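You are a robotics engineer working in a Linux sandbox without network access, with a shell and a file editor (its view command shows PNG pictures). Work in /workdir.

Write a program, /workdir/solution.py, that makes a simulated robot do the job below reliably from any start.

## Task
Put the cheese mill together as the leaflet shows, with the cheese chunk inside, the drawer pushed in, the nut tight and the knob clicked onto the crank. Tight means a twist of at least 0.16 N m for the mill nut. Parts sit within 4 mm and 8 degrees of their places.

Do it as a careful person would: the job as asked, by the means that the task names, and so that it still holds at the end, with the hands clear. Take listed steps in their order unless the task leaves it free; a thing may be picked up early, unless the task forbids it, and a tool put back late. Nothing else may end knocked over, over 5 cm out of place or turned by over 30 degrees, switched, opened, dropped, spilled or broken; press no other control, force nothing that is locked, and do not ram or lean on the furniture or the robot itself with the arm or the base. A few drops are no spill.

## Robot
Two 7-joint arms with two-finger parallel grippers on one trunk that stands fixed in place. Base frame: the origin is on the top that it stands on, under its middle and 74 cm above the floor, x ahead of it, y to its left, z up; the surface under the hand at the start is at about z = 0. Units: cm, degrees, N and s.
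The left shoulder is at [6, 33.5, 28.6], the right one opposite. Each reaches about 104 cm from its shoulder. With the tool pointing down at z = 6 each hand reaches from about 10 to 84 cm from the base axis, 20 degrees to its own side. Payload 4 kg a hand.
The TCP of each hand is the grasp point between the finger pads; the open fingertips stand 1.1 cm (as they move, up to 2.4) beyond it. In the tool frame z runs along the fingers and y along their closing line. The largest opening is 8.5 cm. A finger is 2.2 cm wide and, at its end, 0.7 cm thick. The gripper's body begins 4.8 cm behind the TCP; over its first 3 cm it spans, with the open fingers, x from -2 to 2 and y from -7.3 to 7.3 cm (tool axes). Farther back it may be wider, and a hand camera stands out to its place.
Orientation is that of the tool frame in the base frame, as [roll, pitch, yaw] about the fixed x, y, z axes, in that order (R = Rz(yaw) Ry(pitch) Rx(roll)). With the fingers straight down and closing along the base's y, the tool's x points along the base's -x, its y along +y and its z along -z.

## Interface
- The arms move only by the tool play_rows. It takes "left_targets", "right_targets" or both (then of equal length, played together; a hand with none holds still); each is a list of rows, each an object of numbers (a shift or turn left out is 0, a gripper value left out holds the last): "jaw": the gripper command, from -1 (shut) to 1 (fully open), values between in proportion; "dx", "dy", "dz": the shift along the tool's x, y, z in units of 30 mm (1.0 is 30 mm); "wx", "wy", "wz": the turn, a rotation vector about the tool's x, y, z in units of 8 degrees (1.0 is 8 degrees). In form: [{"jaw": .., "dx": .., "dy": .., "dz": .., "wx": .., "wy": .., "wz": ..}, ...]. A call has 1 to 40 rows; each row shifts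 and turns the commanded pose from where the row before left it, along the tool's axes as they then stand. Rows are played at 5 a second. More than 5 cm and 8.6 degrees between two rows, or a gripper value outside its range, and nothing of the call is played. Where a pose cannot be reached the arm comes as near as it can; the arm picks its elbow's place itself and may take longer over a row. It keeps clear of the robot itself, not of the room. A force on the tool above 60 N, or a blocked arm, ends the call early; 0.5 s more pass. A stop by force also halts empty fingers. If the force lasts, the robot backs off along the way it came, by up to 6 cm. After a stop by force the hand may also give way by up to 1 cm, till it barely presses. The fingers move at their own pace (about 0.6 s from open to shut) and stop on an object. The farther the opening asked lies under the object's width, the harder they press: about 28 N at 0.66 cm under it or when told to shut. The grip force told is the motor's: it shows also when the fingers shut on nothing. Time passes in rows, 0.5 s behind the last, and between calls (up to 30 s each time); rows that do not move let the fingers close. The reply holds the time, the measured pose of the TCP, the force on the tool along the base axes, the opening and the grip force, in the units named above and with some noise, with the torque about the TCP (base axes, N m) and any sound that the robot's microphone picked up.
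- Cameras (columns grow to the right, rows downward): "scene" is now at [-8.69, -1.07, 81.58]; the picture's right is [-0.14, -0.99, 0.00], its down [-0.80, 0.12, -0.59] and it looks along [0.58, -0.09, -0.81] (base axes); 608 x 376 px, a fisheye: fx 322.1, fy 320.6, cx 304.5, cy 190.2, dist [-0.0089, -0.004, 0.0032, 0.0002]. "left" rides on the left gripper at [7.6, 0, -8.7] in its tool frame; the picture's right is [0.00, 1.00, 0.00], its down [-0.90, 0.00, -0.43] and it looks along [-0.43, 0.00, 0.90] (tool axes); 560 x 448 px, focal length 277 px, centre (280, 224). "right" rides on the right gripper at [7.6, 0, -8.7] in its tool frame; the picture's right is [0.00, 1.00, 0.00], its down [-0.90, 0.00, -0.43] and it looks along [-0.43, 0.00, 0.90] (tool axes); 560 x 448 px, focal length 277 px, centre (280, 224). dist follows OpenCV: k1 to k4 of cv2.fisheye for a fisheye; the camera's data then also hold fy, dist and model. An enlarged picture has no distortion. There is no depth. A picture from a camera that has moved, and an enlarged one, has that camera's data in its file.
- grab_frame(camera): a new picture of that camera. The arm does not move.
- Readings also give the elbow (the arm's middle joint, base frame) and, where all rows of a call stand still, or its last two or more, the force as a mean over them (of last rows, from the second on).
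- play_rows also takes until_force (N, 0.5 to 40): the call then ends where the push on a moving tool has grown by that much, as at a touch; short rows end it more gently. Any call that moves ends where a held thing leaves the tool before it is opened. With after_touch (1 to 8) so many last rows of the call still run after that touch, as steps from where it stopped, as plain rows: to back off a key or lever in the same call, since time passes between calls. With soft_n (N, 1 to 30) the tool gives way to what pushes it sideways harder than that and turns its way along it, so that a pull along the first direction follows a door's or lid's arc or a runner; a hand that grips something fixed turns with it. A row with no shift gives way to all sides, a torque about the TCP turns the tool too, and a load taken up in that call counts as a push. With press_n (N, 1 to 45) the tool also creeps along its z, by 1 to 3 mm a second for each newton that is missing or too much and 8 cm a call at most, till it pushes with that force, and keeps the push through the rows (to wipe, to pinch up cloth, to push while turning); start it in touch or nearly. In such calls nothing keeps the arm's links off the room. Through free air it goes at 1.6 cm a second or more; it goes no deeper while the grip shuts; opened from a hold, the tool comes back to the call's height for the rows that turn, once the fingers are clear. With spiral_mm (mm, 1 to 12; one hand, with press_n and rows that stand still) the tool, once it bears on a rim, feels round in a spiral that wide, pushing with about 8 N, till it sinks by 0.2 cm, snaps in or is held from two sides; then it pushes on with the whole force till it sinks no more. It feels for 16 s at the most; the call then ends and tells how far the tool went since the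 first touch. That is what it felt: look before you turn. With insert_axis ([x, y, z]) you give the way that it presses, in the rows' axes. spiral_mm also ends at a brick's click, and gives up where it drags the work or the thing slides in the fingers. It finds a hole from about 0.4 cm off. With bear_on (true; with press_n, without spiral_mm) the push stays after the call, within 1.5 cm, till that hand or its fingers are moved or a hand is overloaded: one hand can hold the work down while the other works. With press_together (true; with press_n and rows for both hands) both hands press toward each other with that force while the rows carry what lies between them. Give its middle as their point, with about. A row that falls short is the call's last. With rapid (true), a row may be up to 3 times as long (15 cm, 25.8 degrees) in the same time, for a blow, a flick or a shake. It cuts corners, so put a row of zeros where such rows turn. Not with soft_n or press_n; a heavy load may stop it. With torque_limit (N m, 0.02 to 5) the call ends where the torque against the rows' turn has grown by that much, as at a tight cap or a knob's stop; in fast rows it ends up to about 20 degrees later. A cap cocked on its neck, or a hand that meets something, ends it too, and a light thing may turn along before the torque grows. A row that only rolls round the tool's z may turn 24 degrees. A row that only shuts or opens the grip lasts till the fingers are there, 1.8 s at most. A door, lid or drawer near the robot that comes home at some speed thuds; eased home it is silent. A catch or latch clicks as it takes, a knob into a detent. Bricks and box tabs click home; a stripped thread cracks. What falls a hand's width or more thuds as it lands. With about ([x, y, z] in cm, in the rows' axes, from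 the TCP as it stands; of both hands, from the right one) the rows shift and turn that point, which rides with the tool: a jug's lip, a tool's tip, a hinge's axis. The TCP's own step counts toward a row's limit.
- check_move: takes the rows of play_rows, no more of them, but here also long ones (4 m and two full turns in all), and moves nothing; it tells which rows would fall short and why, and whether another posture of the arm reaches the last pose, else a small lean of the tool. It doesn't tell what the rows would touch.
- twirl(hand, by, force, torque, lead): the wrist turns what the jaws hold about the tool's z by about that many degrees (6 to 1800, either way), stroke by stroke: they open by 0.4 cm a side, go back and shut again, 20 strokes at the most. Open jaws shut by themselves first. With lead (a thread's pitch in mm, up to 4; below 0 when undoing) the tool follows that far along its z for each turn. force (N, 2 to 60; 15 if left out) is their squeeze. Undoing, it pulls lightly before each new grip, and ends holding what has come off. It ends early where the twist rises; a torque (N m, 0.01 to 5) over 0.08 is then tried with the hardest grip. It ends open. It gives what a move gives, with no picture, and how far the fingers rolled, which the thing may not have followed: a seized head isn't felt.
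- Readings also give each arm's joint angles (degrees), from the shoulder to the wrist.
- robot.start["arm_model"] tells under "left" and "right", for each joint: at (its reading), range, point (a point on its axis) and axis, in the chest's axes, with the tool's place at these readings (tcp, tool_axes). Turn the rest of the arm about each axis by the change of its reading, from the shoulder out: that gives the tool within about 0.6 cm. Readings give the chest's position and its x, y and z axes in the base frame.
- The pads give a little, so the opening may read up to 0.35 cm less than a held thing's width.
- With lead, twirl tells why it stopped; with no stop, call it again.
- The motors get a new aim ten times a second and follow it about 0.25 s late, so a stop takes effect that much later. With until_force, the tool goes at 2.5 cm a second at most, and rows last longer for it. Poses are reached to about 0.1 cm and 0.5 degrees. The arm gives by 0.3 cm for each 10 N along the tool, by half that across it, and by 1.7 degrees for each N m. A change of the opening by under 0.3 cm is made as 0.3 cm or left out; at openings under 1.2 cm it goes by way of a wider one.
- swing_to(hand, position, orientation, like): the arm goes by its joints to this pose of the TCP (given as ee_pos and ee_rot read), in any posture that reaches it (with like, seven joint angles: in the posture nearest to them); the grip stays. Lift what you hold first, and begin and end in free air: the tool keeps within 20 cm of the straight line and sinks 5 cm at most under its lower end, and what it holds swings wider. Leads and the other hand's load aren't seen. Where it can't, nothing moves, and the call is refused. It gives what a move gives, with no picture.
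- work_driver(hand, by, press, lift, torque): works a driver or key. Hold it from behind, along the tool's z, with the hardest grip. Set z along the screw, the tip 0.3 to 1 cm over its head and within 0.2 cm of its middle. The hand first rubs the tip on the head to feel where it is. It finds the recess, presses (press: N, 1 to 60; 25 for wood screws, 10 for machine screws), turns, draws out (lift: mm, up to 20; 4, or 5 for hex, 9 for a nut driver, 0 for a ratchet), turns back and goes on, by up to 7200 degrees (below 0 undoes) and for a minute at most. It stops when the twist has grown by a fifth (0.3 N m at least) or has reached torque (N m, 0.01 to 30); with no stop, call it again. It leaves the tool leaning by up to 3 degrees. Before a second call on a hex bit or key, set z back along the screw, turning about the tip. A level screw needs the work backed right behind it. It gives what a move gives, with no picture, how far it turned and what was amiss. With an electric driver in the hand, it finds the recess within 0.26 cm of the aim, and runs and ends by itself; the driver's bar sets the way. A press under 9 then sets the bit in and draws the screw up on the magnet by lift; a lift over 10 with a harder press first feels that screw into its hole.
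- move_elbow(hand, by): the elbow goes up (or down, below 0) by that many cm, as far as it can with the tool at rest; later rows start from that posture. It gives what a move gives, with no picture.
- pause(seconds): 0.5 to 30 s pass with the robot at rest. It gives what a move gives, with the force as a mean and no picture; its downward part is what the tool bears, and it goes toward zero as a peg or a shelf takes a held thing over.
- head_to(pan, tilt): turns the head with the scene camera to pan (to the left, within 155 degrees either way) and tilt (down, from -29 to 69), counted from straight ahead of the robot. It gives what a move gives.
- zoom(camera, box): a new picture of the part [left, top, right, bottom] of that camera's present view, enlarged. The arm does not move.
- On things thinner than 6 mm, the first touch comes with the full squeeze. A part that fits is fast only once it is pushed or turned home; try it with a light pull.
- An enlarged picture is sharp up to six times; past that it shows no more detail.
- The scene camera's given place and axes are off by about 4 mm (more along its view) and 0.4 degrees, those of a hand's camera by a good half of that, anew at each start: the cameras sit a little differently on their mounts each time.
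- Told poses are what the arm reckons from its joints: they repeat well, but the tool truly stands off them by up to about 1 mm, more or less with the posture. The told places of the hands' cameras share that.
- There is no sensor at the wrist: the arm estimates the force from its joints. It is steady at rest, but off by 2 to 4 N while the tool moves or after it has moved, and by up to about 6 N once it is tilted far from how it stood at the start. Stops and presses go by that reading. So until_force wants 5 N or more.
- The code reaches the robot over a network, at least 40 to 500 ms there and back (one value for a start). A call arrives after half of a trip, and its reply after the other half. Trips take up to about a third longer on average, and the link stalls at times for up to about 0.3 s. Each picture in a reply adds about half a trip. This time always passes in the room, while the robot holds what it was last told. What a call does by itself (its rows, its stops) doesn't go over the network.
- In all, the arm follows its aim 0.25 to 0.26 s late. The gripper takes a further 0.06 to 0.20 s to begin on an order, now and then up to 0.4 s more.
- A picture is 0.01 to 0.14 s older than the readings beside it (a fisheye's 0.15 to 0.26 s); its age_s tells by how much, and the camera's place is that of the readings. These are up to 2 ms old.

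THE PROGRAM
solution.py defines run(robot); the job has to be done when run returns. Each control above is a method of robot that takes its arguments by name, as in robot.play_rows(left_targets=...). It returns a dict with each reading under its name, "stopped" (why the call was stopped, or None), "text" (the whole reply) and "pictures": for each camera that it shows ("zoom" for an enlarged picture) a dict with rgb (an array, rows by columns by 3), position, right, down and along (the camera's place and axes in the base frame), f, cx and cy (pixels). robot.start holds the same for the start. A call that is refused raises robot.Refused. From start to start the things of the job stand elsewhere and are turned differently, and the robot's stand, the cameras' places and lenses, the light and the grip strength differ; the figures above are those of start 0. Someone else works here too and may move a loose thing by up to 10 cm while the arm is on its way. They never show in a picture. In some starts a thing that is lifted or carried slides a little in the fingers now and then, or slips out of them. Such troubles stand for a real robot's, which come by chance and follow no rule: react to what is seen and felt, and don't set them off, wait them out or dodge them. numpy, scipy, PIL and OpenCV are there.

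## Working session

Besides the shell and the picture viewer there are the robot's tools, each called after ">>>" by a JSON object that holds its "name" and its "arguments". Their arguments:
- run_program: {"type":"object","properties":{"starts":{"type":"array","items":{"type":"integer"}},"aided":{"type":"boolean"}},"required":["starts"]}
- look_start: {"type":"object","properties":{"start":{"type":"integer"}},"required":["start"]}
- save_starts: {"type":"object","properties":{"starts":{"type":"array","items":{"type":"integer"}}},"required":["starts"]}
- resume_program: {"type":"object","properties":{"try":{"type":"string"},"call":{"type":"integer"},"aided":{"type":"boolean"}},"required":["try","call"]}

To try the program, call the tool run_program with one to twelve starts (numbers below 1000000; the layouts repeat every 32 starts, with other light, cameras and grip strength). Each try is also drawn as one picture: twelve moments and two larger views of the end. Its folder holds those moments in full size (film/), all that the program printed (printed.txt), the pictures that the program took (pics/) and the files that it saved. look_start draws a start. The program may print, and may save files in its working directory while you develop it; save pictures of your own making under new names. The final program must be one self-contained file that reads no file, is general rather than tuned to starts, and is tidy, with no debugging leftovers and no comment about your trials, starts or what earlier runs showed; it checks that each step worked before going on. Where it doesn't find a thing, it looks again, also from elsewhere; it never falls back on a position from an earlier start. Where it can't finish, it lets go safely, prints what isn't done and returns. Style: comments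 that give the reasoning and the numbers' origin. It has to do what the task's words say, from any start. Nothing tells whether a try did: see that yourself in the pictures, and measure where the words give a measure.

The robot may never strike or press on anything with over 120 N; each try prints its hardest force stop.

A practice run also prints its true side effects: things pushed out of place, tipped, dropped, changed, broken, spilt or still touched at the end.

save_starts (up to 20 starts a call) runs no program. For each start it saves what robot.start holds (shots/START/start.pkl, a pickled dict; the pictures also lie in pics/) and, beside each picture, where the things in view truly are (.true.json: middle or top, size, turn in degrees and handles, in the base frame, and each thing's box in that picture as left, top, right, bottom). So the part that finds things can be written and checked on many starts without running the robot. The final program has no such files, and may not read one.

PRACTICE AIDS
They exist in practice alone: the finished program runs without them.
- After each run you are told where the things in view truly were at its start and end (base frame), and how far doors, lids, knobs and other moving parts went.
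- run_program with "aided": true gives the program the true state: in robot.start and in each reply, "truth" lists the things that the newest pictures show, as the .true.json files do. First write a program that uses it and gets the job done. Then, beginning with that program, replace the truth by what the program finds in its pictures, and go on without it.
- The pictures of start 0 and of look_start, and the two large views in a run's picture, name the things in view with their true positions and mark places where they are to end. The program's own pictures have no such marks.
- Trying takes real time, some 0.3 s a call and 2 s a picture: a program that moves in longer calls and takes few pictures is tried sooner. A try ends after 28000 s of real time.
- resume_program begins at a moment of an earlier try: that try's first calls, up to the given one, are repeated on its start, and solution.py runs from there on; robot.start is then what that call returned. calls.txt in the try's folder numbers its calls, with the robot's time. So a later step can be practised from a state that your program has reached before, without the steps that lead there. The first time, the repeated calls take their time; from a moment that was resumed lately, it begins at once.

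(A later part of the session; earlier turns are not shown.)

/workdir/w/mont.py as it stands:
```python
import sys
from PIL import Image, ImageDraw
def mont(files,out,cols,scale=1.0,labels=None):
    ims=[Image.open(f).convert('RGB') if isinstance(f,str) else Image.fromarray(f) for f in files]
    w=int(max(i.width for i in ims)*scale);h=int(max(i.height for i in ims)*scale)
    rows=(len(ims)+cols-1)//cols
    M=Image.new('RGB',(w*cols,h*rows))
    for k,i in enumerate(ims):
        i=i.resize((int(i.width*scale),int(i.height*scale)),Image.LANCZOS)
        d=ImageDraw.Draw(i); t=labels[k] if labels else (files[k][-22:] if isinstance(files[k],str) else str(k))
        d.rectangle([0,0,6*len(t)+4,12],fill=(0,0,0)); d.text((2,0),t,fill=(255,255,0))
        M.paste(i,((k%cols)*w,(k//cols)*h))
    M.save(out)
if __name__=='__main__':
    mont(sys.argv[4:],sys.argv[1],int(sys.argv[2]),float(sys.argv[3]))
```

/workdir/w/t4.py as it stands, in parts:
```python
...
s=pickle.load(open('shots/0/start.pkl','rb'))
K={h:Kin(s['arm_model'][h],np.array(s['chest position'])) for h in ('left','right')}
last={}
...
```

>>> {"name": "run_program", "arguments": {"starts": [0,1,2,3,4,5,6,7,8,9], "aided": true}}

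```text
start 0: the program ran to its end; ended at 20 s after 10 calls; force stops 0; side effects: none; picture: runs/007_start0/film.png
truly, at the start (base frame, cm): mill drawer middle [22.8, 34.5, 1.7], turned 159.0 degrees; grating disc middle [15.8, 8.4, 0.8], turned -26.0 degrees; cheese chunk middle [45.3, 22.1, 1.7], turned -104.0 degrees; mill barrel middle [32.5, 17.4, 3.5], turned -119.0 degrees; press plate middle [31.2, -24.2, 3.3], turned -63.0 degrees; mill lid middle [20.1, -21.1, 1.3], turned 32.0 degrees; mill crank middle [6.8, -15.0, 0.9], turned -84.0 degrees; crank knob middle [36.5, -15.2, 1.3], turned -46.0 degrees; mill nut middle [34.0, -33.6, 0.7], turned 7.0 degrees; leaflet middle [56.8, -5.8, 13.3], turned -98.0 degrees
truly, at the end (base frame, cm): mill drawer middle [22.8, 34.5, 1.7], turned 159.0 degrees; grating disc middle [15.8, 8.4, 0.8], turned -26.0 degrees; cheese chunk middle [45.3, 22.1, 1.7], turned -104.0 degrees; mill barrel middle [32.5, 17.4, 3.5], turned -119.0 degrees; press plate middle [31.2, -24.2, 3.3], turned -63.0 degrees; mill lid middle [20.1, -21.1, 1.3], turned 32.0 degrees; mill crank middle [6.8, -15.0, 0.9], turned -84.0 degrees; crank knob middle [36.5, -15.2, 1.3], turned -46.0 degrees; mill nut middle [34.0, -33.6, 0.7], turned 7.0 degrees
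18.2 [7.8, -25.0, 0.0, 75.0, -0.2, 75.1, 0.3] [6.8, -24.9, -0.3, 74.8, -0.9, 75.4, 0.6]

start 1: the program ran to its end; ended at 22 s after 10 calls; force stops 0; side effects: none; picture: runs/007_start1/film.png
truly, at the start (base frame, cm): mill drawer middle [14.1, -0.1, 1.7], turned 116.0 degrees; grating disc middle [28.3, 21.4, 0.8], turned 7.0 degrees; cheese chunk middle [9.6, 16.5, 1.7], turned 40.0 degrees; mill barrel middle [41.6, 17.5, 3.5], turned 94.0 degrees; press plate middle [43.2, 2.7, 3.3], turned -141.0 degrees; mill lid middle [42.1, -14.2, 1.3], turned -55.0 degrees; mill crank middle [27.7, -29.1, 0.9], turned 4.0 degrees; crank knob middle [31.4, -19.4, 1.3], turned 56.0 degrees; mill nut middle [24.3, -18.8, 0.7], turned -58.0 degrees; leaflet middle [61.0, 3.9, 13.3], turned -91.0 degrees
truly, at the end (base frame, cm): mill drawer middle [14.1, -0.1, 1.7], turned 116.0 degrees; grating disc middle [28.3, 21.4, 0.8], turned 7.0 degrees; cheese chunk middle [9.6, 16.5, 1.7], turned 40.0 degrees; mill barrel middle [41.6, 17.5, 3.5], turned 94.0 degrees; press plate middle [43.2, 2.7, 3.3], turned -141.0 degrees; mill lid middle [42.1, -14.2, 1.3], turned -55.0 degrees; mill crank middle [27.7, -29.1, 0.9], turned 4.0 degrees; crank knob middle [31.4, -19.4, 1.3], turned 56.0 degrees; mill nut middle [24.3, -18.8, 0.7], turned -58.0 degrees
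17.9 [7.1, -25.2, -0.2, 75.3, -0.6, 74.7, 0.6] [8.4, -25.0, 0.3, 75.1, 0.0, 74.9, 0.1]

start 2: the program ran to its end; ended at 21 s after 10 calls; force stops 0; side effects: none; picture: runs/007_start2/film.png
truly, at the start (base frame, cm): mill drawer middle [24.3, 38.6, 1.7], turned 79.0 degrees; grating disc middle [39.9, 22.6, 0.8], turned 171.0 degrees; cheese chunk middle [43.3, 34.7, 1.7], turned 122.0 degrees; mill barrel middle [25.1, -12.1, 3.5], turned -16.0 degrees; press plate middle [41.3, 11.5, 3.3], turned 74.0 degrees; mill lid middle [54.2, -24.7, 1.3], turned -34.0 degrees; mill crank middle [14.9, -23.8, 0.9], turned 148.0 degrees; crank knob middle [34.6, -23.7, 1.3], turned -32.0 degrees; mill nut middle [17.9, 13.0, 0.7], turned -91.0 degrees; leaflet middle [58.8, 8.4, 13.3], turned -91.0 degrees
truly, at the end (base frame, cm): mill drawer middle [24.3, 38.6, 1.7], turned 79.0 degrees; grating disc middle [39.9, 22.6, 0.8], turned 171.0 degrees; cheese chunk middle [43.3, 34.7, 1.7], turned 122.0 degrees; mill barrel middle [25.1, -12.1, 3.5], turned -16.0 degrees; press plate middle [41.3, 11.5, 3.3], turned 74.0 degrees; mill lid middle [54.2, -24.7, 1.3], turned -34.0 degrees; mill crank middle [14.9, -23.8, 0.9], turned 148.0 degrees; crank knob middle [34.6, -23.7, 1.3], turned -32.0 degrees; mill nut middle [17.9, 13.0, 0.7], turned -91.0 degrees
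18.1 [8.2, -24.9, 0.0, 74.8, 0.2, 75.3, -0.3] [6.3, -24.9, -0.5, 75.0, -0.9, 75.1, 0.7]

start 3: the program ran to its end; ended at 23 s after 10 calls; force stops 0; side effects: none; picture: runs/007_start3/film.png
truly, at the start (base frame, cm): mill drawer middle [28.7, 7.3, 1.7], turned 32.0 degrees; grating disc middle [10.7, 14.7, 0.8], turned 32.0 degrees; cheese chunk middle [24.8, 31.0, 1.7], turned 33.0 degrees; mill barrel middle [50.2, 20.8, 3.5], turned -73.0 degrees; press plate middle [34.4, -23.3, 3.3], turned 113.0 degrees; mill lid middle [31.4, -34.9, 1.3], turned 34.0 degrees; mill crank middle [15.5, -6.0, 0.9], turned 128.0 degrees; crank knob middle [18.0, -27.9, 1.3], turned 170.0 degrees; mill nut middle [21.7, -34.6, 0.7], turned 134.0 degrees; leaflet middle [52.1, -10.2, 13.3], turned -86.0 degrees
truly, at the end (base frame, cm): mill drawer middle [28.7, 7.3, 1.7], turned 32.0 degrees; grating disc middle [10.7, 14.7, 0.8], turned 32.0 degrees; cheese chunk middle [24.8, 31.0, 1.7], turned 33.0 degrees; mill barrel middle [50.2, 20.8, 3.5], turned -73.0 degrees; press plate middle [34.4, -23.3, 3.3], turned 113.0 degrees; mill lid middle [31.4, -34.9, 1.3], turned 34.0 degrees; mill crank middle [15.5, -6.0, 0.9], turned 128.0 degrees; crank knob middle [18.0, -27.9, 1.3], turned 170.0 degrees; mill nut middle [21.7, -34.6, 0.7], turned 134.0 degrees
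18.4 [7.4, -25.0, -0.2, 75.0, -0.4, 75.0, 0.3] [8.5, -25.0, 0.0, 75.1, 0.5, 74.9, -0.5]

start 4: the program ran to its end; ended at 21 s after 10 calls; force stops 0; side effects: none; picture: runs/007_start4/film.png
truly, at the start (base frame, cm): mill drawer middle [49.1, 19.5, 1.7], turned 78.0 degrees; grating disc middle [35.0, 26.9, 0.8], turned 98.0 degrees; cheese chunk middle [23.8, 1.2, 1.7], turned 97.0 degrees; mill barrel middle [40.2, 7.5, 3.5], turned 23.0 degrees; press plate middle [39.2, -27.7, 3.3], turned -122.0 degrees; mill lid middle [32.0, -50.0, 1.3], turned -142.0 degrees; mill crank middle [21.5, -38.3, 0.9], turned -140.0 degrees; crank knob middle [19.9, -11.6, 1.3], turned 164.0 degrees; mill nut middle [30.9, -24.0, 0.7], turned -168.0 degrees; leaflet middle [59.9, -8.2, 13.3], turned -92.0 degrees
truly, at the end (base frame, cm): mill drawer middle [49.1, 19.5, 1.7], turned 78.0 degrees; grating disc middle [35.0, 26.9, 0.8], turned 98.0 degrees; cheese chunk middle [23.8, 1.2, 1.7], turned 97.0 degrees; mill barrel middle [40.2, 7.5, 3.5], turned 23.0 degrees; press plate middle [39.2, -27.7, 3.3], turned -122.0 degrees; mill lid middle [32.0, -50.0, 1.3], turned -142.0 degrees; mill crank middle [21.5, -38.3, 0.9], turned -140.0 degrees; crank knob middle [19.9, -11.6, 1.3], turned 164.0 degrees; mill nut middle [30.9, -24.0, 0.7], turned -168.0 degrees
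18.8 [7.7, -25.1, 0.0, 75.1, -0.2, 74.9, 0.0] [8.6, -25.1, 0.3, 75.2, 0.1, 74.9, -0.2]

start 5: the program ran to its end; ended at 22 s after 10 calls; force stops 0; side effects: none; picture: runs/007_start5/film.png
truly, at the start (base frame, cm): mill drawer middle [19.9, 2.4, 1.7], turned -36.0 degrees; grating disc middle [24.9, 22.3, 0.8], turned 119.0 degrees; cheese chunk middle [38.3, -12.4, 1.7], turned -159.0 degrees; mill barrel middle [31.9, -0.1, 3.5], turned -128.0 degrees; press plate middle [38.6, -37.8, 3.3], turned -93.0 degrees; mill lid middle [29.4, -50.8, 1.3], turned -34.0 degrees; mill crank middle [1.2, -15.2, 0.9], turned 97.0 degrees; crank knob middle [12.0, -20.3, 1.3], turned 155.0 degrees; mill nut middle [28.5, -28.6, 0.7], turned 106.0 degrees; leaflet middle [55.2, -11.4, 13.3], turned -90.0 degrees
truly, at the end (base frame, cm): mill drawer middle [19.9, 2.4, 1.7], turned -36.0 degrees; grating disc middle [24.9, 22.3, 0.8], turned 119.0 degrees; cheese chunk middle [38.3, -12.4, 1.7], turned -159.0 degrees; mill barrel middle [31.9, -0.1, 3.5], turned -128.0 degrees; press plate middle [38.6, -37.8, 3.3], turned -93.0 degrees; mill lid middle [29.4, -50.8, 1.3], turned -34.0 degrees; mill crank middle [1.2, -15.2, 0.9], turned 97.0 degrees; crank knob middle [12.0, -20.3, 1.3], turned 155.0 degrees; mill nut middle [28.5, -28.6, 0.7], turned 106.0 degrees
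18.2 [7.2, -24.9, -0.2, 74.8, -0.6, 75.2, 0.5] [8.8, -25.0, 0.3, 75.0, 0.5, 75.0, -0.5]

start 6: the program ran to its end; ended at 21 s after 10 calls; force stops 0; side effects: none; picture: runs/007_start6/film.png
truly, at the start (base frame, cm): mill drawer middle [25.9, 17.8, 1.7], turned 24.0 degrees; grating disc middle [28.1, 36.2, 0.8], turned 3.0 degrees; cheese chunk middle [46.8, 2.6, 1.7], turned -88.0 degrees; mill barrel middle [42.1, 19.7, 3.5], turned -30.0 degrees; press plate middle [34.9, -17.0, 3.3], turned 45.0 degrees; mill lid middle [13.9, -8.5, 1.3], turned -135.0 degrees; mill crank middle [17.9, -27.8, 0.9], turned 130.0 degrees; crank knob middle [27.6, -37.3, 1.3], turned -71.0 degrees; mill nut middle [16.2, 13.0, 0.7], turned 81.0 degrees; leaflet middle [60.7, -1.7, 13.3], turned -88.0 degrees
truly, at the end (base frame, cm): mill drawer middle [25.9, 17.8, 1.7], turned 24.0 degrees; grating disc middle [28.1, 36.2, 0.8], turned 3.0 degrees; cheese chunk middle [46.8, 2.6, 1.7], turned -88.0 degrees; mill barrel middle [42.1, 19.7, 3.5], turned -30.0 degrees; press plate middle [34.9, -17.0, 3.3], turned 45.0 degrees; mill lid middle [13.9, -8.5, 1.3], turned -135.0 degrees; mill crank middle [17.9, -27.8, 0.9], turned 130.0 degrees; crank knob middle [27.6, -37.3, 1.3], turned -71.0 degrees; mill nut middle [16.2, 13.0, 0.7], turned 81.0 degrees
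18.0 [7.6, -25.0, 0.2, 74.9, -0.7, 75.1, 0.6] [6.7, -25.0, -0.5, 75.0, -0.6, 74.9, 0.7]

start 7: the program ran to its end; ended at 22 s after 10 calls; force stops 0; side effects: none; picture: runs/007_start7/film.png
truly, at the start (base frame, cm): mill drawer middle [14.1, 9.0, 1.7], turned 75.0 degrees; grating disc middle [38.0, 22.8, 0.8], turned 13.0 degrees; cheese chunk middle [12.7, 20.5, 1.7], turned -146.0 degrees; mill barrel middle [35.9, 33.4, 3.5], turned -164.0 degrees; press plate middle [28.1, -11.5, 3.3], turned -155.0 degrees; mill lid middle [37.0, -22.8, 1.3], turned 38.0 degrees; mill crank middle [37.1, 13.4, 0.9], turned 171.0 degrees; crank knob middle [4.1, -16.7, 1.3], turned -81.0 degrees; mill nut middle [25.0, -20.6, 0.7], turned 45.0 degrees; leaflet middle [60.8, 3.5, 13.3], turned -91.0 degrees
truly, at the end (base frame, cm): mill drawer middle [14.1, 9.0, 1.7], turned 75.0 degrees; grating disc middle [38.0, 22.8, 0.8], turned 13.0 degrees; cheese chunk middle [12.7, 20.5, 1.7], turned -146.0 degrees; mill barrel middle [35.9, 33.4, 3.5], turned -164.0 degrees; press plate middle [28.1, -11.5, 3.3], turned -155.0 degrees; mill lid middle [37.0, -22.8, 1.3], turned 38.0 degrees; mill crank middle [37.1, 13.4, 0.9], turned 171.0 degrees; crank knob middle [4.1, -16.7, 1.3], turned -81.0 degrees; mill nut middle [25.0, -20.6, 0.7], turned 45.0 degrees
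19.0 [7.4, -24.9, 0.1, 74.9, -0.7, 75.1, 0.4] [7.4, -24.9, 0.1, 74.8, -0.8, 75.2, 0.7]

start 8: the program ran to its end; ended at 20 s after 10 calls; force stops 0; side effects: none; picture: runs/007_start8/film.png
truly, at the start (base frame, cm): mill drawer middle [54.7, 19.3, 1.7], turned -160.0 degrees; grating disc middle [64.7, 16.7, 0.8], turned 88.0 degrees; cheese chunk middle [65.0, -14.6, 1.7], turned 166.0 degrees; mill barrel middle [76.5, -7.9, 3.5], turned -11.0 degrees; press plate middle [26.0, -14.9, 3.3], turned -147.0 degrees; mill lid middle [38.3, 14.2, 1.3], turned -33.0 degrees; mill crank middle [44.0, -5.7, 0.9], turned -173.0 degrees; crank knob middle [36.1, -13.0, 1.3], turned 5.0 degrees; mill nut middle [46.3, -14.5, 0.7], turned 137.0 degrees; leaflet middle [60.7, -30.7, 13.3], turned 177.0 degrees
truly, at the end (base frame, cm): mill drawer middle [54.7, 19.3, 1.7], turned -160.0 degrees; grating disc middle [64.7, 16.7, 0.8], turned 88.0 degrees; cheese chunk middle [65.0, -14.6, 1.7], turned 166.0 degrees; mill barrel middle [76.5, -7.9, 3.5], turned -11.0 degrees; press plate middle [26.0, -14.9, 3.3], turned -147.0 degrees; mill lid middle [38.3, 14.2, 1.3], turned -33.0 degrees; mill crank middle [44.0, -5.7, 0.9], turned -173.0 degrees; crank knob middle [36.1, -13.0, 1.3], turned 5.0 degrees; mill nut middle [46.3, -14.5, 0.7], turned 137.0 degrees
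18.6 [7.6, -24.9, -0.2, 74.9, -0.2, 75.2, 0.0] [7.5, -25.0, 0.1, 75.0, -0.6, 75.1, 0.4]

start 9: the program ran to its end; ended at 22 s after 10 calls; force stops 0; side effects: none; picture: runs/007_start9/film.png
truly, at the start (base frame, cm): mill drawer middle [49.0, 16.2, 1.7], turned 90.0 degrees; grating disc middle [64.5, 16.8, 0.8], turned -27.0 degrees; cheese chunk middle [81.6, 2.1, 1.7], turned 116.0 degrees; mill barrel middle [90.8, 0.5, 3.5], turned 103.0 degrees; press plate middle [42.9, -15.6, 3.3], turned -11.0 degrees; mill lid middle [68.3, -13.9, 1.3], turned -13.0 degrees; mill crank middle [28.1, 11.5, 0.9], turned -3.0 degrees; crank knob middle [41.6, 24.9, 1.3], turned -2.0 degrees; mill nut middle [38.2, 2.0, 0.7], turned -41.0 degrees; leaflet middle [60.0, -30.9, 13.3], turned 180.0 degrees
truly, at the end (base frame, cm): mill drawer middle [49.0, 16.2, 1.7], turned 90.0 degrees; grating disc middle [64.5, 16.8, 0.8], turned -27.0 degrees; cheese chunk middle [81.6, 2.1, 1.7], turned 116.0 degrees; mill barrel middle [90.8, 0.5, 3.5], turned 103.0 degrees; press plate middle [42.9, -15.6, 3.3], turned -11.0 degrees; mill lid middle [68.3, -13.9, 1.3], turned -13.0 degrees; mill crank middle [28.1, 11.5, 0.9], turned -3.0 degrees; crank knob middle [41.6, 24.9, 1.3], turned -2.0 degrees; mill nut middle [38.2, 2.0, 0.7], turned -41.0 degrees
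18.4 [7.5, -25.2, 0.2, 75.4, -0.7, 74.7, 0.7] [6.6, -24.9, -0.4, 74.7, -0.8, 75.3, 0.7]
```

```bash
cd /workdir
python3 - <<'E'
import sys,pickle; sys.path.insert(0,'w')
from mont import mont
ims=[]
for s in (4,9):
    d=pickle.load(open(f'runs/007_start{s}/head.pkl','rb')); ims+=[p['rgb'] for p in d['pics'][1:]]
    print([(p['f'],p['cx'],p['cy'],p['rgb'].shape) for p in d['pics']])
mont(ims,'w/m1.png',3,.9)
E
```

```text
[(322.1, 304.5, 190.2, (376, 608, 3)), (469.1, 492.9, 254.5, (608, 608, 3)), (468.0, 112.7, 254.5, (608, 608, 3)), (738.4, 302.4, 431.2, (608, 608, 3))]
[(322.1, 304.5, 190.2, (376, 608, 3)), (469.1, 492.9, 254.5, (608, 608, 3)), (468.0, 112.7, 254.5, (608, 608, 3)), (738.4, 302.4, 431.2, (608, 608, 3))]
```

View /workdir/w/m1.png

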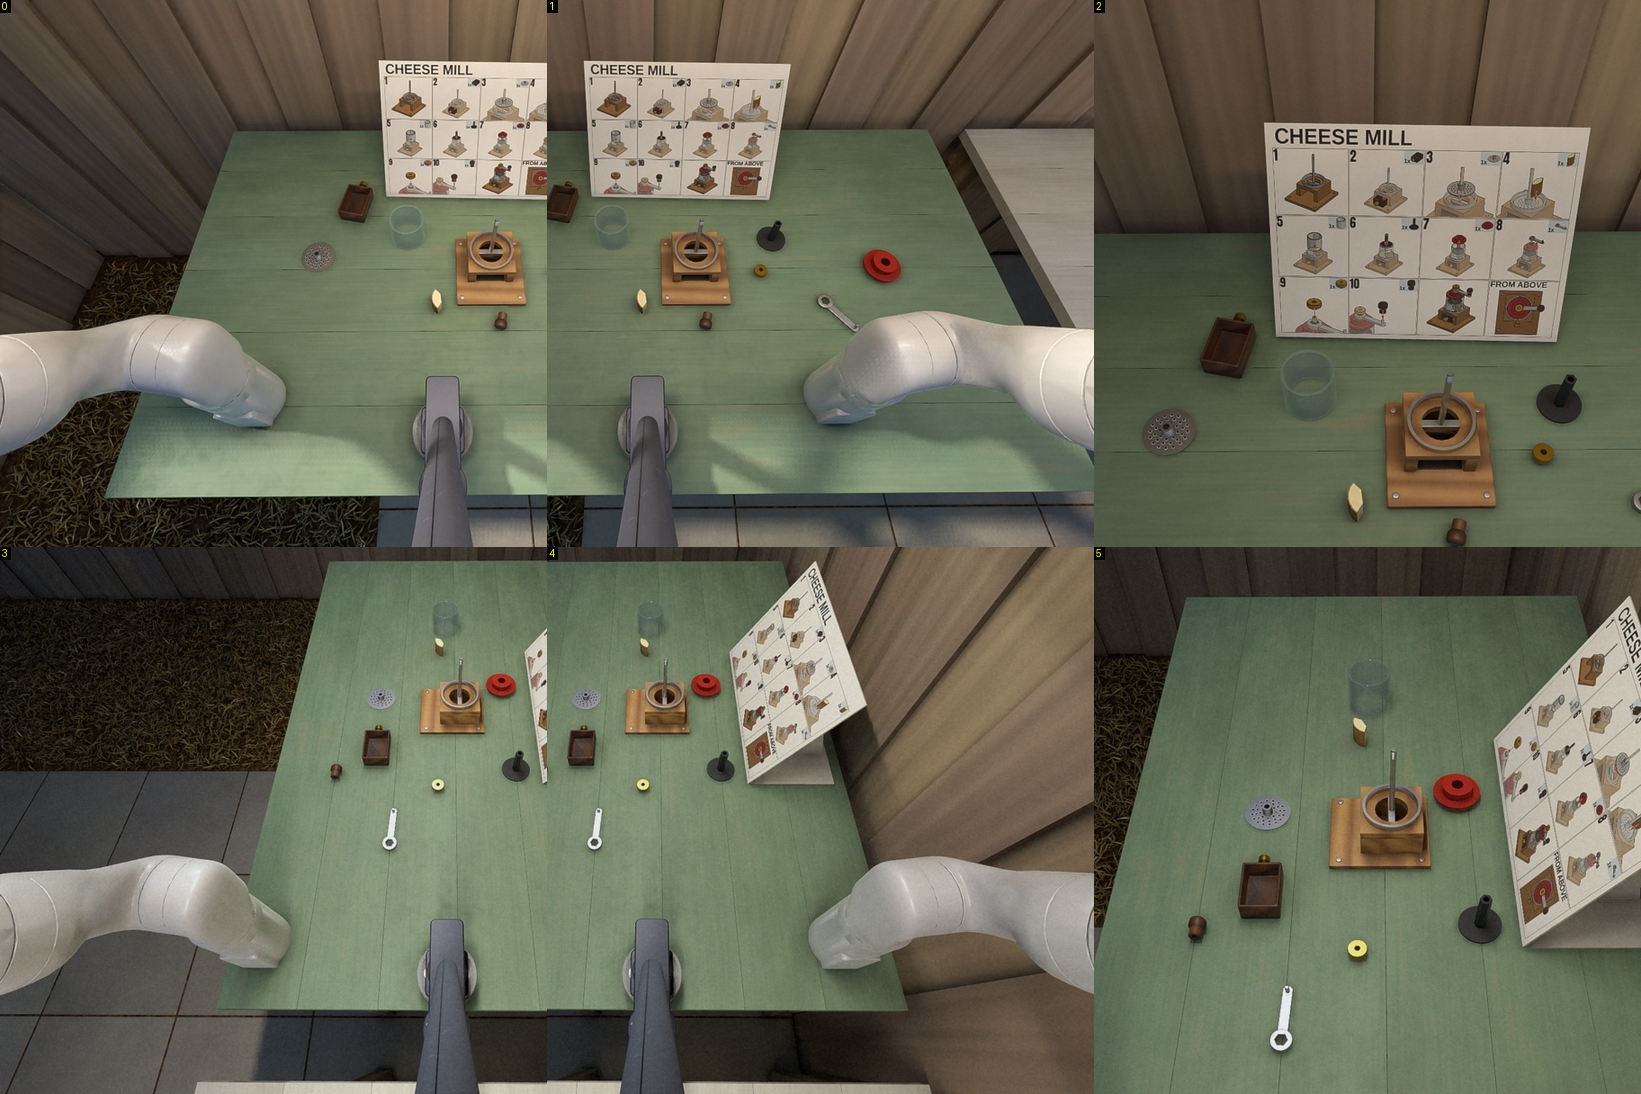

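```bash
mkdir -p /workdir/w/src; cd /workdir/w/src; cat > a_head.py <<'E'
"""Put the cheese mill together in the leaflet's order.

The head camera finds the parts, a planner chooses a hand and a grasp that keep the arm off
everything else, and the hand's camera measures the held part and its seat in the same view,
so that the camera's mounting error cancels. Every step is checked by touch and by sight.

Units: cm, degrees, N. A pose is a 4 x 4 matrix. Sizes were measured on enlarged pictures.
"""
import itertools
from dataclasses import dataclass

import cv2
import numpy as np
from scipy.spatial.transform import Rotation


class Trouble(Exception):
    """A step did not work; the text says what was seen or felt."""


# ------------------------------------------------------------------------------------ poses

def pose(at=(0, 0, 0), yaw=0.0, pitch=0.0, roll=0.0):
    T = np.eye(4)
    T[:3, :3] = Rotation.from_euler('xyz', [roll, pitch, yaw], degrees=True).as_matrix()
    T[:3, 3] = at
    return T


def tool(at, heading, tilt=0.0):
    """Hand pose with the camera's side toward `heading`. At tilt 0 the fingers point down;
    a tilt above 0 swings them toward the heading and brings the camera over them."""
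    return pose(at, heading, -tilt, 180)


def inv(T):
    return np.linalg.inv(T)


def apply(T, points):
    return np.asarray(points, float) @ T[:3, :3].T + T[:3, 3]


def moved(T, shift):
    T = T.copy()
    T[:3, 3] += shift
    return T


def raised(T, dz):
    return moved(T, [0, 0, dz])


def twisted(T, twist):
    """T shifted and turned along its own axes (three shifts, then a rotation vector in rad)."""
    D = np.eye(4)
    D[:3, :3] = Rotation.from_rotvec(twist[3:]).as_matrix()
    D[:3, 3] = twist[:3]
    return T @ D


def twist_between(A, B):
    D = inv(A) @ B
    return np.r_[D[:3, 3], Rotation.from_matrix(D[:3, :3]).as_rotvec()]


def gap_between(A, B):
    """Distance and angle between two poses."""
    twist = twist_between(A, B)
    return np.linalg.norm(twist[:3]), np.degrees(np.linalg.norm(twist[3:]))


def bearing(vector):
    return np.degrees(np.arctan2(vector[1], vector[0]))


def lean(T):
    """Angle between a pose's z and the vertical."""
    return np.degrees(np.arccos(np.clip(T[2, 2], -1, 1)))


def wrap(angle, period=360):
    return (angle + period / 2) % period - period / 2


def unit(v):
    return v / np.maximum(np.linalg.norm(v, axis=-1, keepdims=True), 1e-9)


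def ring(radius, corners=48, start=0.0):
    a = np.radians(start + np.arange(corners) * 360 / corners)
    return radius * np.c_[np.cos(a), np.sin(a)]


E
cat > b_shapes.py <<'E'
# ----------------------------------------------------------------------------------- shapes

class Solid:
    """A convex piece: an outline (anticlockwise), scaled and stacked by (scale, z) pairs.

    It keeps its edges as sample points with the normals of the two faces that meet there.
    `holes` are outlines drawn on its end faces. A solid that is not `opaque` hides nothing."""

    def __init__(self, outline, stack, holes=(), at=np.eye(4), opaque=True, glass=False):
        outline = np.asarray(outline, float)
        rings = np.array([np.c_[outline * s, np.full(len(outline), z)] for s, z in stack])
        self.at, self.opaque, self.round = at, opaque and not glass, len(outline) > 12
        self.low, self.high = rings.min((0, 1)), rings.max((0, 1))
        after = np.roll(rings, -1, 1)
        sides = unit(np.cross(after[:-1] - rings[:-1], rings[1:] - rings[:-1]))
        top = np.tile([0, 0, 1.0], (1, len(outline), 1))
        faces = np.concatenate([-top, sides, top])
        edges = [(rings, after, faces[:-1], faces[1:]),
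                 (rings[:-1], rings[1:], np.roll(sides, 1, 1), sides)]
        for hole, end in itertools.product(holes, (0, -1)):
            a = np.c_[hole, np.full(len(hole), stack[end][1])]
            edges.append((a, np.roll(a, -1, 0), np.tile(faces[end, 0], (len(a), 1)), np.zeros_like(a)))
        a, b, n1, n2 = (np.vstack([e[k].reshape(-1, 3) for e in edges]) for k in range(4))
        length = np.linalg.norm(b - a, axis=1)
        spacing = np.clip(np.max(self.high - self.low) / 25, 0.1, 0.8)
        count = np.ceil(length / spacing).astype(int)
        i = np.repeat(np.arange(len(a)), count)
        share = np.concatenate([(np.arange(n) + 0.5) / n for n in count])
        R = at[:3, :3]
        self.points = apply(at, a[i] + share[:, None] * (b - a)[i])
        self.tangents, self.n1, self.n2 = unit(b - a)[i] @ R.T, n1[i] @ R.T, n2[i] @ R.T
        self.lengths = (length / count)[i]
        # Faces that meet at over 50 degrees show an edge; flatter ones only as an outline.
        self.sharp = (self.n1 * self.n2).sum(1) < np.cos(np.radians(50))
        self.always = self.sharp & glass
        self.corners = apply(at, rings.reshape(-1, 3))
        few = slice(None, None, 2 if self.round else 1)
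        self.normals = np.vstack([sides[:, few].reshape(-1, 3), faces[[0, -1], 0]]) @ R.T
        on_face = np.vstack([rings[:-1, few].reshape(-1, 3), rings[[0, -1], 0]])
        self.offsets = (self.normals * apply(at, on_face)).sum(1)

    def hides(self, points, eye, skin):
        """Which sight lines from the eye to the points pass more than `skin` deep through it."""
        outside = points @ self.normals.T - self.offsets + skin
        rate = (eye - points) @ self.normals.T
        t = -outside / np.where(np.abs(rate) < 1e-9, 1e-9, rate)
        return np.where(rate < 0, t, 0).max(1).clip(0) < np.where(rate < 0, 1, t).min(1).clip(None, 1)

    def distance(self, points):
        """Distance from its bounding cylinder or box, below 0 inside."""
        p = (points - self.at[:3, 3]) @ self.at[:3, :3]
        d = np.abs(p - (self.low + self.high) / 2) - (self.high - self.low) / 2
        if self.round:
            d = np.stack([np.hypot(p[..., 0], p[..., 1]) - self.high[0], d[..., 2]], -1)
        return np.linalg.norm(d.clip(0), axis=-1) + d.max(-1).clip(None, 0)


def turned(*profile, **options):
    return Solid(ring(1), profile, **options)


def oblong(x0, x1, y0, y1):
    return np.array([[x0, y0], [x1, y0], [x1, y1], [x0, y1]])


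def block(x0, x1, y0, y1, z0, z1, **options):
    return Solid(oblong(x0, x1, y0, y1), [(1, z0), (1, z1)], **options)


class Shape:
    """A rigid thing made of convex solids."""

    def __init__(self, *solids):
        self.solids = solids
        for name in ('points', 'tangents', 'n1', 'n2', 'lengths', 'sharp', 'always', 'corners'):
            setattr(self, name, np.concatenate([getattr(s, name) for s in solids]))
        self.middle = (self.corners.min(0) + self.corners.max(0)) / 2
        self.radius = np.linalg.norm(self.corners - self.middle, axis=1).max()

    def hides(self, T, points, eye, skin=0.03):
        points, eye = apply(inv(T), points), apply(inv(T), eye)
        hidden = np.zeros(len(points), bool)
        for solid in self.solids:
            if solid.opaque:
                hidden |= solid.hides(points, eye, skin)
        return hidden

    def edges(self, T, eye, others=()):
        """Indices of the edge samples that can be seen from the eye, past the other things."""
        sight = unit(apply(inv(T), eye) - self.points)
        front1, front2 = (sight * self.n1).sum(1) > 0, (sight * self.n2).sum(1) > 0
        i = np.flatnonzero((front1 != front2) | (self.sharp & front1) | self.always)
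        i = i[~self.hides(T, apply(T, self.points[i]), eye)]
        for shape, U in others:
            i = i[~shape.hides(U, apply(T, self.points[i]), eye, skin=0.0)]
        return i

    def distance(self, T, points):
        local = (points - T[:3, 3]) @ T[:3, :3]
        return np.min([s.distance(local) for s in self.solids], 0)


# The mill's frame: the origin on the table under the spindle, x out of the drawer's slot.
APRON, DECK, SPINDLE_TOP = 0.8, 5.8, 17.35
MILL = Shape(
    block(-5.96, 9.36, -6.92, 6.92, 0, APRON),
    block(-4.68, 4.68, -4.68, 4.68, APRON, DECK),
    turned((4.39, DECK), (4.39, 6.8), holes=[ring(3.95)], opaque=False),
    turned((0.39, 5.5), (0.39, SPINDLE_TOP - 0.15), (0.3, SPINDLE_TOP)))

# The leaflet's frame: the origin under the middle of its lower edge, x the way it faces.
LEAFLET = Shape(block(-0.2, 0, -21, 21, 0, 30, at=pose(pitch=-28.5)), block(-19.3, 0, -21, 21, 0, 0.2))

# The head's post with its foot and bracket, and an arm's foot, in the base frame.
POST = Shape(turned((5.2, 0), (5.2, 9)), block(-7, 7, -3, 3, 8, 11),
             turned((3, 0), (3, 75), at=pose((-1, 0, 10), pitch=-8)))
ARM_FOOT = Shape(turned((5, 0), (5, 35)))

CHEESE_OUTLINE = [(-0.92, -0.9), (0, -2.05), (0.5, -1.42), (0.8, -0.73), (0.92, 0),
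                  (0.8, 0.73), (0.5, 1.42), (0, 2.05), (-0.92, 0.9)]

# Each part's frame: the origin in the middle of its underside as it sits in the mill, z up;
# x toward the drawer's knob, the cheese's rind, a flat of the hexagon, the crank's pin.
PIN_AT, PIN_TOP, CRANK_ARM_TOP = 7.15, 1.9, 0.6
SHAPES = {
    'drawer': Shape(block(-3.97, 3.97, -2.87, 2.87, 0, 3.25),
                    turned((0.4, 4), (0.4, 4.8), at=pose((0, 0, 1.7), pitch=90)),
                    turned((0.82, 4.9), (0.82, 5.85), (0.68, 6), at=pose((0, 0, 1.7), pitch=90))),
    'disc': Shape(turned((3.7, 0), (3.7, 0.15)),
                  turned((0.8, 0.15), (0.8, 1.6), holes=[ring(0.45)])),
    'cheese': Shape(Solid(CHEESE_OUTLINE, [(1, 0), (1, 3.4)])),
    'barrel': Shape(turned((3.7, 0), (3.7, 7), holes=[ring(3.3)], glass=True)),
    'plate': Shape(turned((3.15, 0), (3.15, 0.4)),
                   Solid(ring(0.866, 6, 30), [(1, 0.4), (1, 6.6)], holes=[ring(0.45)])),
    'lid': Shape(turned((3.2, 0), (3.2, 0.6)), turned((3.76, 0.6), (3.76, 1.2)),
                 turned((2.39, 1.2), (2.39, 2.6), holes=[ring(0.95)])),
    'crank': Shape(turned((1.45, 0), (1.45, 1), holes=[ring(0.91, 6, 30)]),
                   Solid([(1.3, -0.68), (7.3, -0.68), (7.7, -0.42), (7.85, 0), (7.7, 0.42), (7.3, 0.68),
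                          (1.3, 0.68)], [(1, 0), (1, CRANK_ARM_TOP)]),
                   turned((0.25, CRANK_ARM_TOP), (0.25, PIN_TOP - 0.08), (0.19, PIN_TOP),
                          at=pose((PIN_AT, 0, 0)))),
    'nut': Shape(turned((1.33, 0), (1.33, 1.4), holes=[ring(0.43)])),
    'knob': Shape(turned((0.8, 0), (0.88, 0.1), (0.88, 1.42), holes=[ring(0.38)]),
                  turned((0.88, 1.42), (1.25, 1.8), (1.24, 2.6), (1.08, 2.9), (0.6, 3.1))),
}
ORDER = list(SHAPES)

# Where the parts sit in the mill's frame: each height is the sum of the parts under it. The
# leaflet draws the cheese and the crank to the right of the drawer.
SEATS = {
    'drawer': pose((0.7, 0, APRON)), 'disc': pose((0, 0, DECK)), 'cheese': pose((0, 2, 5.95), 90),
    'barrel': pose((0, 0, 5.95)), 'plate': pose((0, 0, 9.35), 90), 'lid': pose((0, 0, 12.35)),
    'crank': pose((0, 0, 14.95), 90), 'nut': pose((0, 0, 15.95)),
    'knob': pose((0, PIN_AT, 14.95 + CRANK_ARM_TOP)),
}
# The turn about its z after which a part looks the same; 0 for a round one.
PERIOD = {'drawer': 360, 'cheese': 360, 'crank': 360, 'plate': 60}


def resting(name, pitch=0.0, roll=0.0):
    """The part's pose when it lies on the table, so tipped, with its middle over the origin."""
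    T, shape = pose(pitch=pitch, roll=roll), SHAPES[name]
    x, y, _ = apply(T, shape.middle)
    return moved(T, [-x, -y, -apply(T, shape.corners)[:, 2].min()])


E
cat > c_view.py <<'E'
# ------------------------------------------------------------------------ pictures and fits

class View:
    """A picture without distortion, with its camera's pose."""

    def __init__(self, picture, correction=np.eye(4), hand=None, blockers=()):
        self.rgb = np.asarray(picture['rgb'])[..., :3]
        axes = np.array([picture[k] for k in ('right', 'down', 'along')], float)
        self.axes = axes @ correction[:3, :3].T
        self.eye = apply(correction, picture['position'])
        self.f, self.centre = picture['f'], np.array([picture['cx'], picture['cy']]) - 0.5
        self.size = np.array(self.rgb.shape[1::-1])
        self.hand, self.blockers = hand, list(blockers)
        self._slopes = {}

    def project(self, points):
        q = (np.asarray(points, float) - self.eye) @ self.axes.T
        return self.centre + self.f * q[..., :2] / np.maximum(q[..., 2:], 0.1)

    def rays(self, pixels):
        uv = (np.asarray(pixels, float) - self.centre) / self.f
        return np.concatenate([uv, np.ones_like(uv[..., :1])], -1) @ self.axes

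    def on_level(self, pixels, z):
        d = self.rays(pixels)
        return self.eye + d * (z - self.eye[2]) / np.minimum(d[..., 2:], -1e-3)

    def scale(self, point):
        """Pixels per cm at a point."""
        return self.f / max((point - self.eye) @ self.axes[2], 1.0)

    def inside(self, pixels, border=3):
        return ((pixels > border) & (pixels < self.size - 1 - border)).all(-1)

    def slopes(self, blur):
        """Gradient pictures along u and v, in grey levels of step height.

        The channels are brightness and two colour differences. The latter count double,
        because shadows and plank joints, which are not the parts' edges, lack them."""
        blur = 2 ** (round(2 * np.log2(max(blur, 1))) / 2)
        if blur not in self._slopes:
            mix = np.array([[0.33, 0.33, 0.33], [1, -1, 0], [0.4, 0.4, -0.8]], np.float32)
            smooth = cv2.GaussianBlur(self.rgb.astype(np.float32) @ mix.T, (0, 0), blur)
            self._slopes[blur] = [g * np.float32(2.5 * blur) for g in np.gradient(smooth, axis=(1, 0))]
        return self._slopes[blur]

    def edge_strength(self, pixels, normals, blur):
        """How much more the colour changes across than along the expected edges (rows x samples)."""
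        u, v = (np.ascontiguousarray(pixels[..., k], np.float32) for k in (0, 1))
        gu, gv = (cv2.remap(g, u, v, cv2.INTER_CUBIC) for g in self.slopes(blur))
        nu, nv = normals[..., :1], normals[..., 1:]
        return np.linalg.norm(gu * nu + gv * nv, axis=-1) - np.linalg.norm(gv * nu - gu * nv, axis=-1)

    def normals(self, points, tangents):
        t = self.project(points + 0.01 * tangents) - self.project(points)
        return unit(t)[..., ::-1] * [-1, 1], np.linalg.norm(t, axis=-1) * 100

    def silhouette(self, shape, T, corner=(0, 0), size=None):
        """Mask of the pixels that the shape covers, in a window of the picture."""
        mask = np.zeros(tuple(self.size[::-1] if size is None else size[::-1]), np.uint8)
        for solid in shape.solids:
            points = apply(T, solid.corners)
            points = points[(points - self.eye) @ self.axes[2] > 1]
            if len(points) > 2:
                uv = np.round(16 * (self.project(points) - corner)).astype(np.int32)
                cv2.fillConvexPoly(mask, cv2.convexHull(uv), 1, shift=4)
        return mask


@dataclass
class Fit:
    pose: np.ndarray
    support: float      # share of the outline that has a picture's edge on it
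    seen: float         # share of the outline that nothing hides
    info: np.ndarray    # inverse covariance of the pose's twist, from the picture alone


def seen_edges(view, shape, T, others):
    i = shape.edges(T, view.eye, view.blockers + list(others))
    return i[view.inside(view.project(apply(T, shape.points[i])))]


def search(view, shape, T, reach, turns=(0,), others=(), keep=3):
    """The level shifts (within `reach`) and turns of T that put most of its outline on edges."""
    middle = apply(T, shape.middle)
    scale = view.scale(middle)
    step = max(reach / 8, 1.2 / scale)
    grid = np.arange(-np.ceil(reach / step), np.ceil(reach / step) + 1) * step
    shifts = np.array([(x, y, 0) for x in grid for y in grid])
    found = []
    for turn in turns:
        U = pose(middle, turn) @ moved(T, -middle)
        i = seen_edges(view, shape, U, others)
        if len(i) < 10:
            continue
        i = i[::1 + len(i) // 250]
        points = apply(U, shape.points[i])
        normals, stretch = view.normals(points, shape.tangents[i] @ U[:3, :3].T)
        strength = view.edge_strength(view.project(points + shifts[:, None]), normals, 0.6 * step * scale)
        weight = stretch * shape.lengths[i]
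        score = (strength / (np.abs(strength) + 8)) @ weight / weight.sum()
        table = score.reshape(len(grid), -1).astype(np.float32)
        peaks = np.flatnonzero(table >= cv2.dilate(table, np.ones((3, 3))))
        found += [(score[k], moved(U, shifts[k])) for k in peaks[np.argsort(-score[peaks])[:keep]]]
    return [U for _, U in sorted(found, key=lambda f: -f[0])[:keep]] or [T]


def looseness(T, level=1.0, height=0.05, tip=0.1, turn=10.0, axes=np.eye(3)):
    """Prior for a fit: how far (one sigma) T may shift and turn about the given axes."""
    R = np.kron(np.eye(2), axes.T @ T[:3, :3])
    sigma = np.r_[np.broadcast_to(level, 2), height, np.radians(np.r_[np.broadcast_to(tip, 2), turn])]
    return R.T @ np.diag(sigma ** -2.0) @ R


def refine(views, shape, T, prior, reach, others=(), anchor=None):
    """Slide the shape's edges onto the pictures' edges, looking `reach` cm to each side at first."""
    anchor = T if anchor is None else anchor
    info, support, seen = np.zeros((6, 6)), 0.0, 0.0
    for narrowing in (1, 0.6, 0.35, 0.2, 0.1):
        rows, matched, shown, whole = [], 0.0, 1e-9, 1e-9
        for view in views:
            i = seen_edges(view, shape, T, others)
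            if len(i) < 10:
                continue
            points = apply(T, shape.points[i])
            scale = view.scale(points.mean(0))
            span = max(reach * narrowing * scale, 2.5)
            uv = view.project(points)
            normals, stretch = view.normals(points, shape.tangents[i] @ T[:3, :3].T)
            steps = np.linspace(-span, span, 21)
            strength = view.edge_strength(uv[:, None] + steps[:, None] * normals[:, None],
                                          normals[:, None], span / 4)
            peak = (strength[:, 1:-1] >= strength[:, :-2]) & (strength[:, 1:-1] >= strength[:, 2:])
            merit = np.sqrt(strength[:, 1:-1].clip(0)) * peak * np.exp(-(steps[1:-1] / span) ** 2)
            k = merit.argmax(1) + 1
            a, b, c = (strength[np.arange(len(k)), k + d] for d in (-1, 0, 1))
            offset = steps[k] + (span / 20 * (a - c) / np.minimum(a - 2 * b + c, -1e-6)).clip(-1, 1)
            # Grain makes edges of about 3 grey levels; real ones count in full from about 10.
            trust = np.clip((b - 2) / 8, 0, 1) * (merit.max(1) > 0)
            pixels = stretch * shape.lengths[i]
            rows.append((view, i, uv + offset[:, None] * normals, normals,
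                         trust * np.minimum(pixels / 6, 1), max(span / 4, 0.7)))
            near = np.abs(offset) < max(1.2, 0.03 * scale)
            matched += pixels @ (near * np.clip((b - 2) / 3, 0, 1) * (merit.max(1) > 0))
            shown += pixels.sum()
            whole += pixels.sum() * len(shape.edges(T, view.eye)) / len(i)
        support, seen = matched / shown, shown / whole
        for _ in range(3):
            info, pull = np.zeros((6, 6)), np.zeros(6)
            for view, i, target, normals, weight, tolerance in rows:
                points = apply(T, shape.points[i])
                uv = view.project(points)
                miss = ((target - uv) * normals).sum(1)
                depth = (points - view.eye) @ view.axes[2]
                slope = (view.f * normals @ view.axes[:2]
                         - ((uv - view.centre) * normals).sum(1)[:, None] * view.axes[2]) / depth[:, None]
                slope = slope @ T[:3, :3]
                J = np.c_[slope, np.cross(shape.points[i], slope)]
                # The errors of neighbouring samples go together, so ten count as one.
                w = weight / (tolerance ** 2 + miss ** 2) / 10
                info += J.T @ (J * w[:, None])
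                pull += J.T @ (w * miss)
            T = twisted(T, np.linalg.solve(info + prior, pull + prior @ twist_between(T, anchor)))
    return Fit(T, support, seen, info)


def locate(views, shape, T, reach, turns=(0,), others=(), **loose):
    """The best fit of a shape that lies within `reach` of T."""
    starts = search(views[0], shape, T, reach, turns, others)
    fits = [refine(views, shape, U, looseness(U, **loose), min(reach / 2, 0.3), others) for U in starts]
    return max(fits, key=lambda f: f.support)


E
cd /workdir; cat > w/build.sh <<'E'
cd /workdir/w; cat src/*.py > sol.py
E
cat > w/dev.py <<'E'
import sys,pickle,json,time,numpy as np,cv2
sys.path.insert(0,'/workdir/w')
import sol as S
from sol import *
from mont import mont
from PIL import Image
np.set_printoptions(precision=2,suppress=True,linewidth=170)
NAMES={'mill drawer':'drawer','grating disc':'disc','cheese chunk':'cheese','mill barrel':'barrel','press plate':'plate','mill lid':'lid','mill crank':'crank','crank knob':'knob','mill nut':'nut','leaflet':'leaflet'}
def truth(things):
    out={}
    for t in things:
        n=NAMES.get(t['name']); c=np.array(t['centre']); a=t['yaw']
        if n is None: continue
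        if n=='leaflet': out[n]=pose([c[0],c[1],0],a-90)@pose([9.65,0,0]); continue
        if n=='drawer': a-=90
        T=pose(c,a,t['tilt'] if n=='knob' else 0); out[n]=T@pose(-SHAPES[n].middle)
    return out
def load(f):
    d=json.load(open(f+'.json')); d['rgb']=np.array(Image.open(f+'.png').convert('RGB')); return d
def draw(view,things,k=1,others=()):
    im=cv2.resize(np.ascontiguousarray(view.rgb),None,fx=k,fy=k,interpolation=cv2.INTER_CUBIC)
    for shape,T in things:
        i=S.seen_edges(view,shape,T,others)
        for u in view.project(apply(T,shape.points[i])):
            x,y=np.round((u+.5)*k-.5).astype(int); im[y:y+2,x:x+2]=(0,255,255)
    return im
E
sh w/build.sh; cat > w/t5.py <<'E'
from dev import *
st={n:[] for n in ORDER}; st['table']=[]; st['mill']=[]
for s in range(10):
    d=pickle.load(open(f'/workdir/runs/007_start{s}/head.pkl','rb')); tr=truth(d['truth'])
    for p in d['pics'][1:]:
        v=View(p); L=np.log(cv2.GaussianBlur(v.rgb.astype(np.float32),(0,0),.7)+6); F=np.stack([L[...,0]-L[...,1],L[...,2]-L[...,1],L[...,1]],-1)
        g=(F[...,0]<-.08)&(F[...,1]<-.03); ref=np.median(F[g],0); F-=ref
        st['table'].append(np.r_[ref,np.percentile(F[g][:,0],[2,98]),np.percentile(F[g][:,1],[2,98])])
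        for n in ORDER:
            if n not in tr or not v.inside(v.project(tr[n][:3,3]),25): continue
            f=locate([v],SHAPES[n],tr[n],1.2); m=cv2.erode(v.silhouette(SHAPES[n],f.pose),np.ones((3,3)))>0
            st[n].append(np.r_[np.percentile(F[m],[20,50,80],0).T.ravel(),f.support,np.linalg.norm(f.pose[:2,3]-tr[n][:2,3])])
for n in st:
    if st[n]: a=np.array(st[n]); print(n,len(a)); print('  min',a.min(0)); print('  med',np.median(a,0)); print('  max',a.max(0))
E
cd w; time python3 t5.py
```

```text
drawer 21
  min [ 0.27  0.34  0.39 -0.21 -0.1  -0.03 -1.36 -1.15 -0.94  0.71  0.29]
  med [ 0.31  0.39  0.46 -0.07  0.    0.08 -1.12 -0.83 -0.67  0.82  0.47]
  max [ 0.39  0.48  0.55  0.    0.09  0.14 -0.77 -0.54 -0.3   0.91  0.97]
disc 21
  min [ 0.1   0.11  0.12  0.11  0.13  0.15 -0.34 -0.27 -0.19  0.84  0.36]
  med [ 0.16  0.17  0.17  0.18  0.19  0.2  -0.07 -0.    0.08  0.89  0.59]
  max [0.18 0.19 0.2  0.25 0.27 0.28 0.48 0.58 0.64 0.93 1.1 ]
cheese 23
  min [ 0.13  0.15  0.15 -0.42 -0.38 -0.04 -0.66 -0.51  0.42  0.78  0.35]
  med [ 0.18  0.22  0.31 -0.29 -0.07 -0.02 -0.37  0.19  0.53  0.94  0.5 ]
  max [ 0.23  0.38  0.4  -0.07  0.02  0.03 -0.02  0.6   0.68  0.98  1.19]
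barrel 26
  min [-0.04 -0.03 -0.02  0.01  0.03  0.04 -0.26 -0.21 -0.18  0.54  0.45]
  med [-0.01 -0.    0.01  0.04  0.05  0.07 -0.13 -0.08 -0.02  0.73  0.61]
  max [0.02 0.03 0.04 0.09 0.1  0.12 0.04 0.08 0.14 0.84 1.24]
plate 25
  min [ 0.07  0.12  0.14  0.1   0.16  0.18 -1.23 -0.93 -0.86  0.76  0.16]
  med [ 0.1   0.14  0.16  0.14  0.19  0.2  -1.06 -0.82 -0.73  0.85  0.56]
  max [ 0.13  0.16  0.19  0.19  0.21  0.23 -0.85 -0.63 -0.56  0.9   1.18]
lid 19
  min [ 0.67  0.81  0.92 -0.12 -0.07 -0.04 -1.52 -1.12 -1.    0.75  0.16]
  med [ 1.22  1.3   1.36 -0.06 -0.02  0.   -1.19 -0.99 -0.88  0.89  0.47]
  max [ 1.32  1.39  1.51  0.13  0.16  0.17 -0.47 -0.35 -0.22  0.99  1.19]
crank 19
  min [ 0.09  0.1   0.1   0.09  0.12  0.13 -0.38 -0.09 -0.06  0.77  0.29]
  med [0.12 0.14 0.15 0.15 0.18 0.19 0.08 0.39 0.47 0.89 0.44]
  max [0.14 0.17 0.2  0.2  0.23 0.24 0.39 0.62 0.66 0.95 1.  ]
nut 21
  min [ 0.11  0.12  0.15 -1.01 -0.91 -0.74 -0.65 -0.42 -0.38  0.8   0.07]
  med [ 0.31  0.4   0.42 -0.82 -0.76 -0.65 -0.52 -0.19 -0.14  0.93  0.53]
  max [ 0.35  0.44  0.46 -0.2  -0.05 -0.    0.09  0.58  0.61  1.    1.09]
knob 19
  min [ 0.35  0.41  0.45 -0.18 -0.1  -0.03 -1.17 -0.83 -0.63  0.78  0.14]
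  med [ 0.37  0.43  0.47 -0.12 -0.07 -0.   -1.   -0.73 -0.51  0.85  0.55]
  max [ 0.39  0.45  0.51 -0.07 -0.01  0.06 -0.82 -0.56 -0.38  0.95  1.09]
table 30
  min [-0.17 -0.29  4.62 -0.11  0.01 -0.06  0.03]
  med [-0.12 -0.24  4.89 -0.03  0.03 -0.04  0.07]
  max [-0.09 -0.17  5.07 -0.02  0.07 -0.02  0.14]
real	0m7.262s
user	0m7.168s
sys	0m0.197s
```

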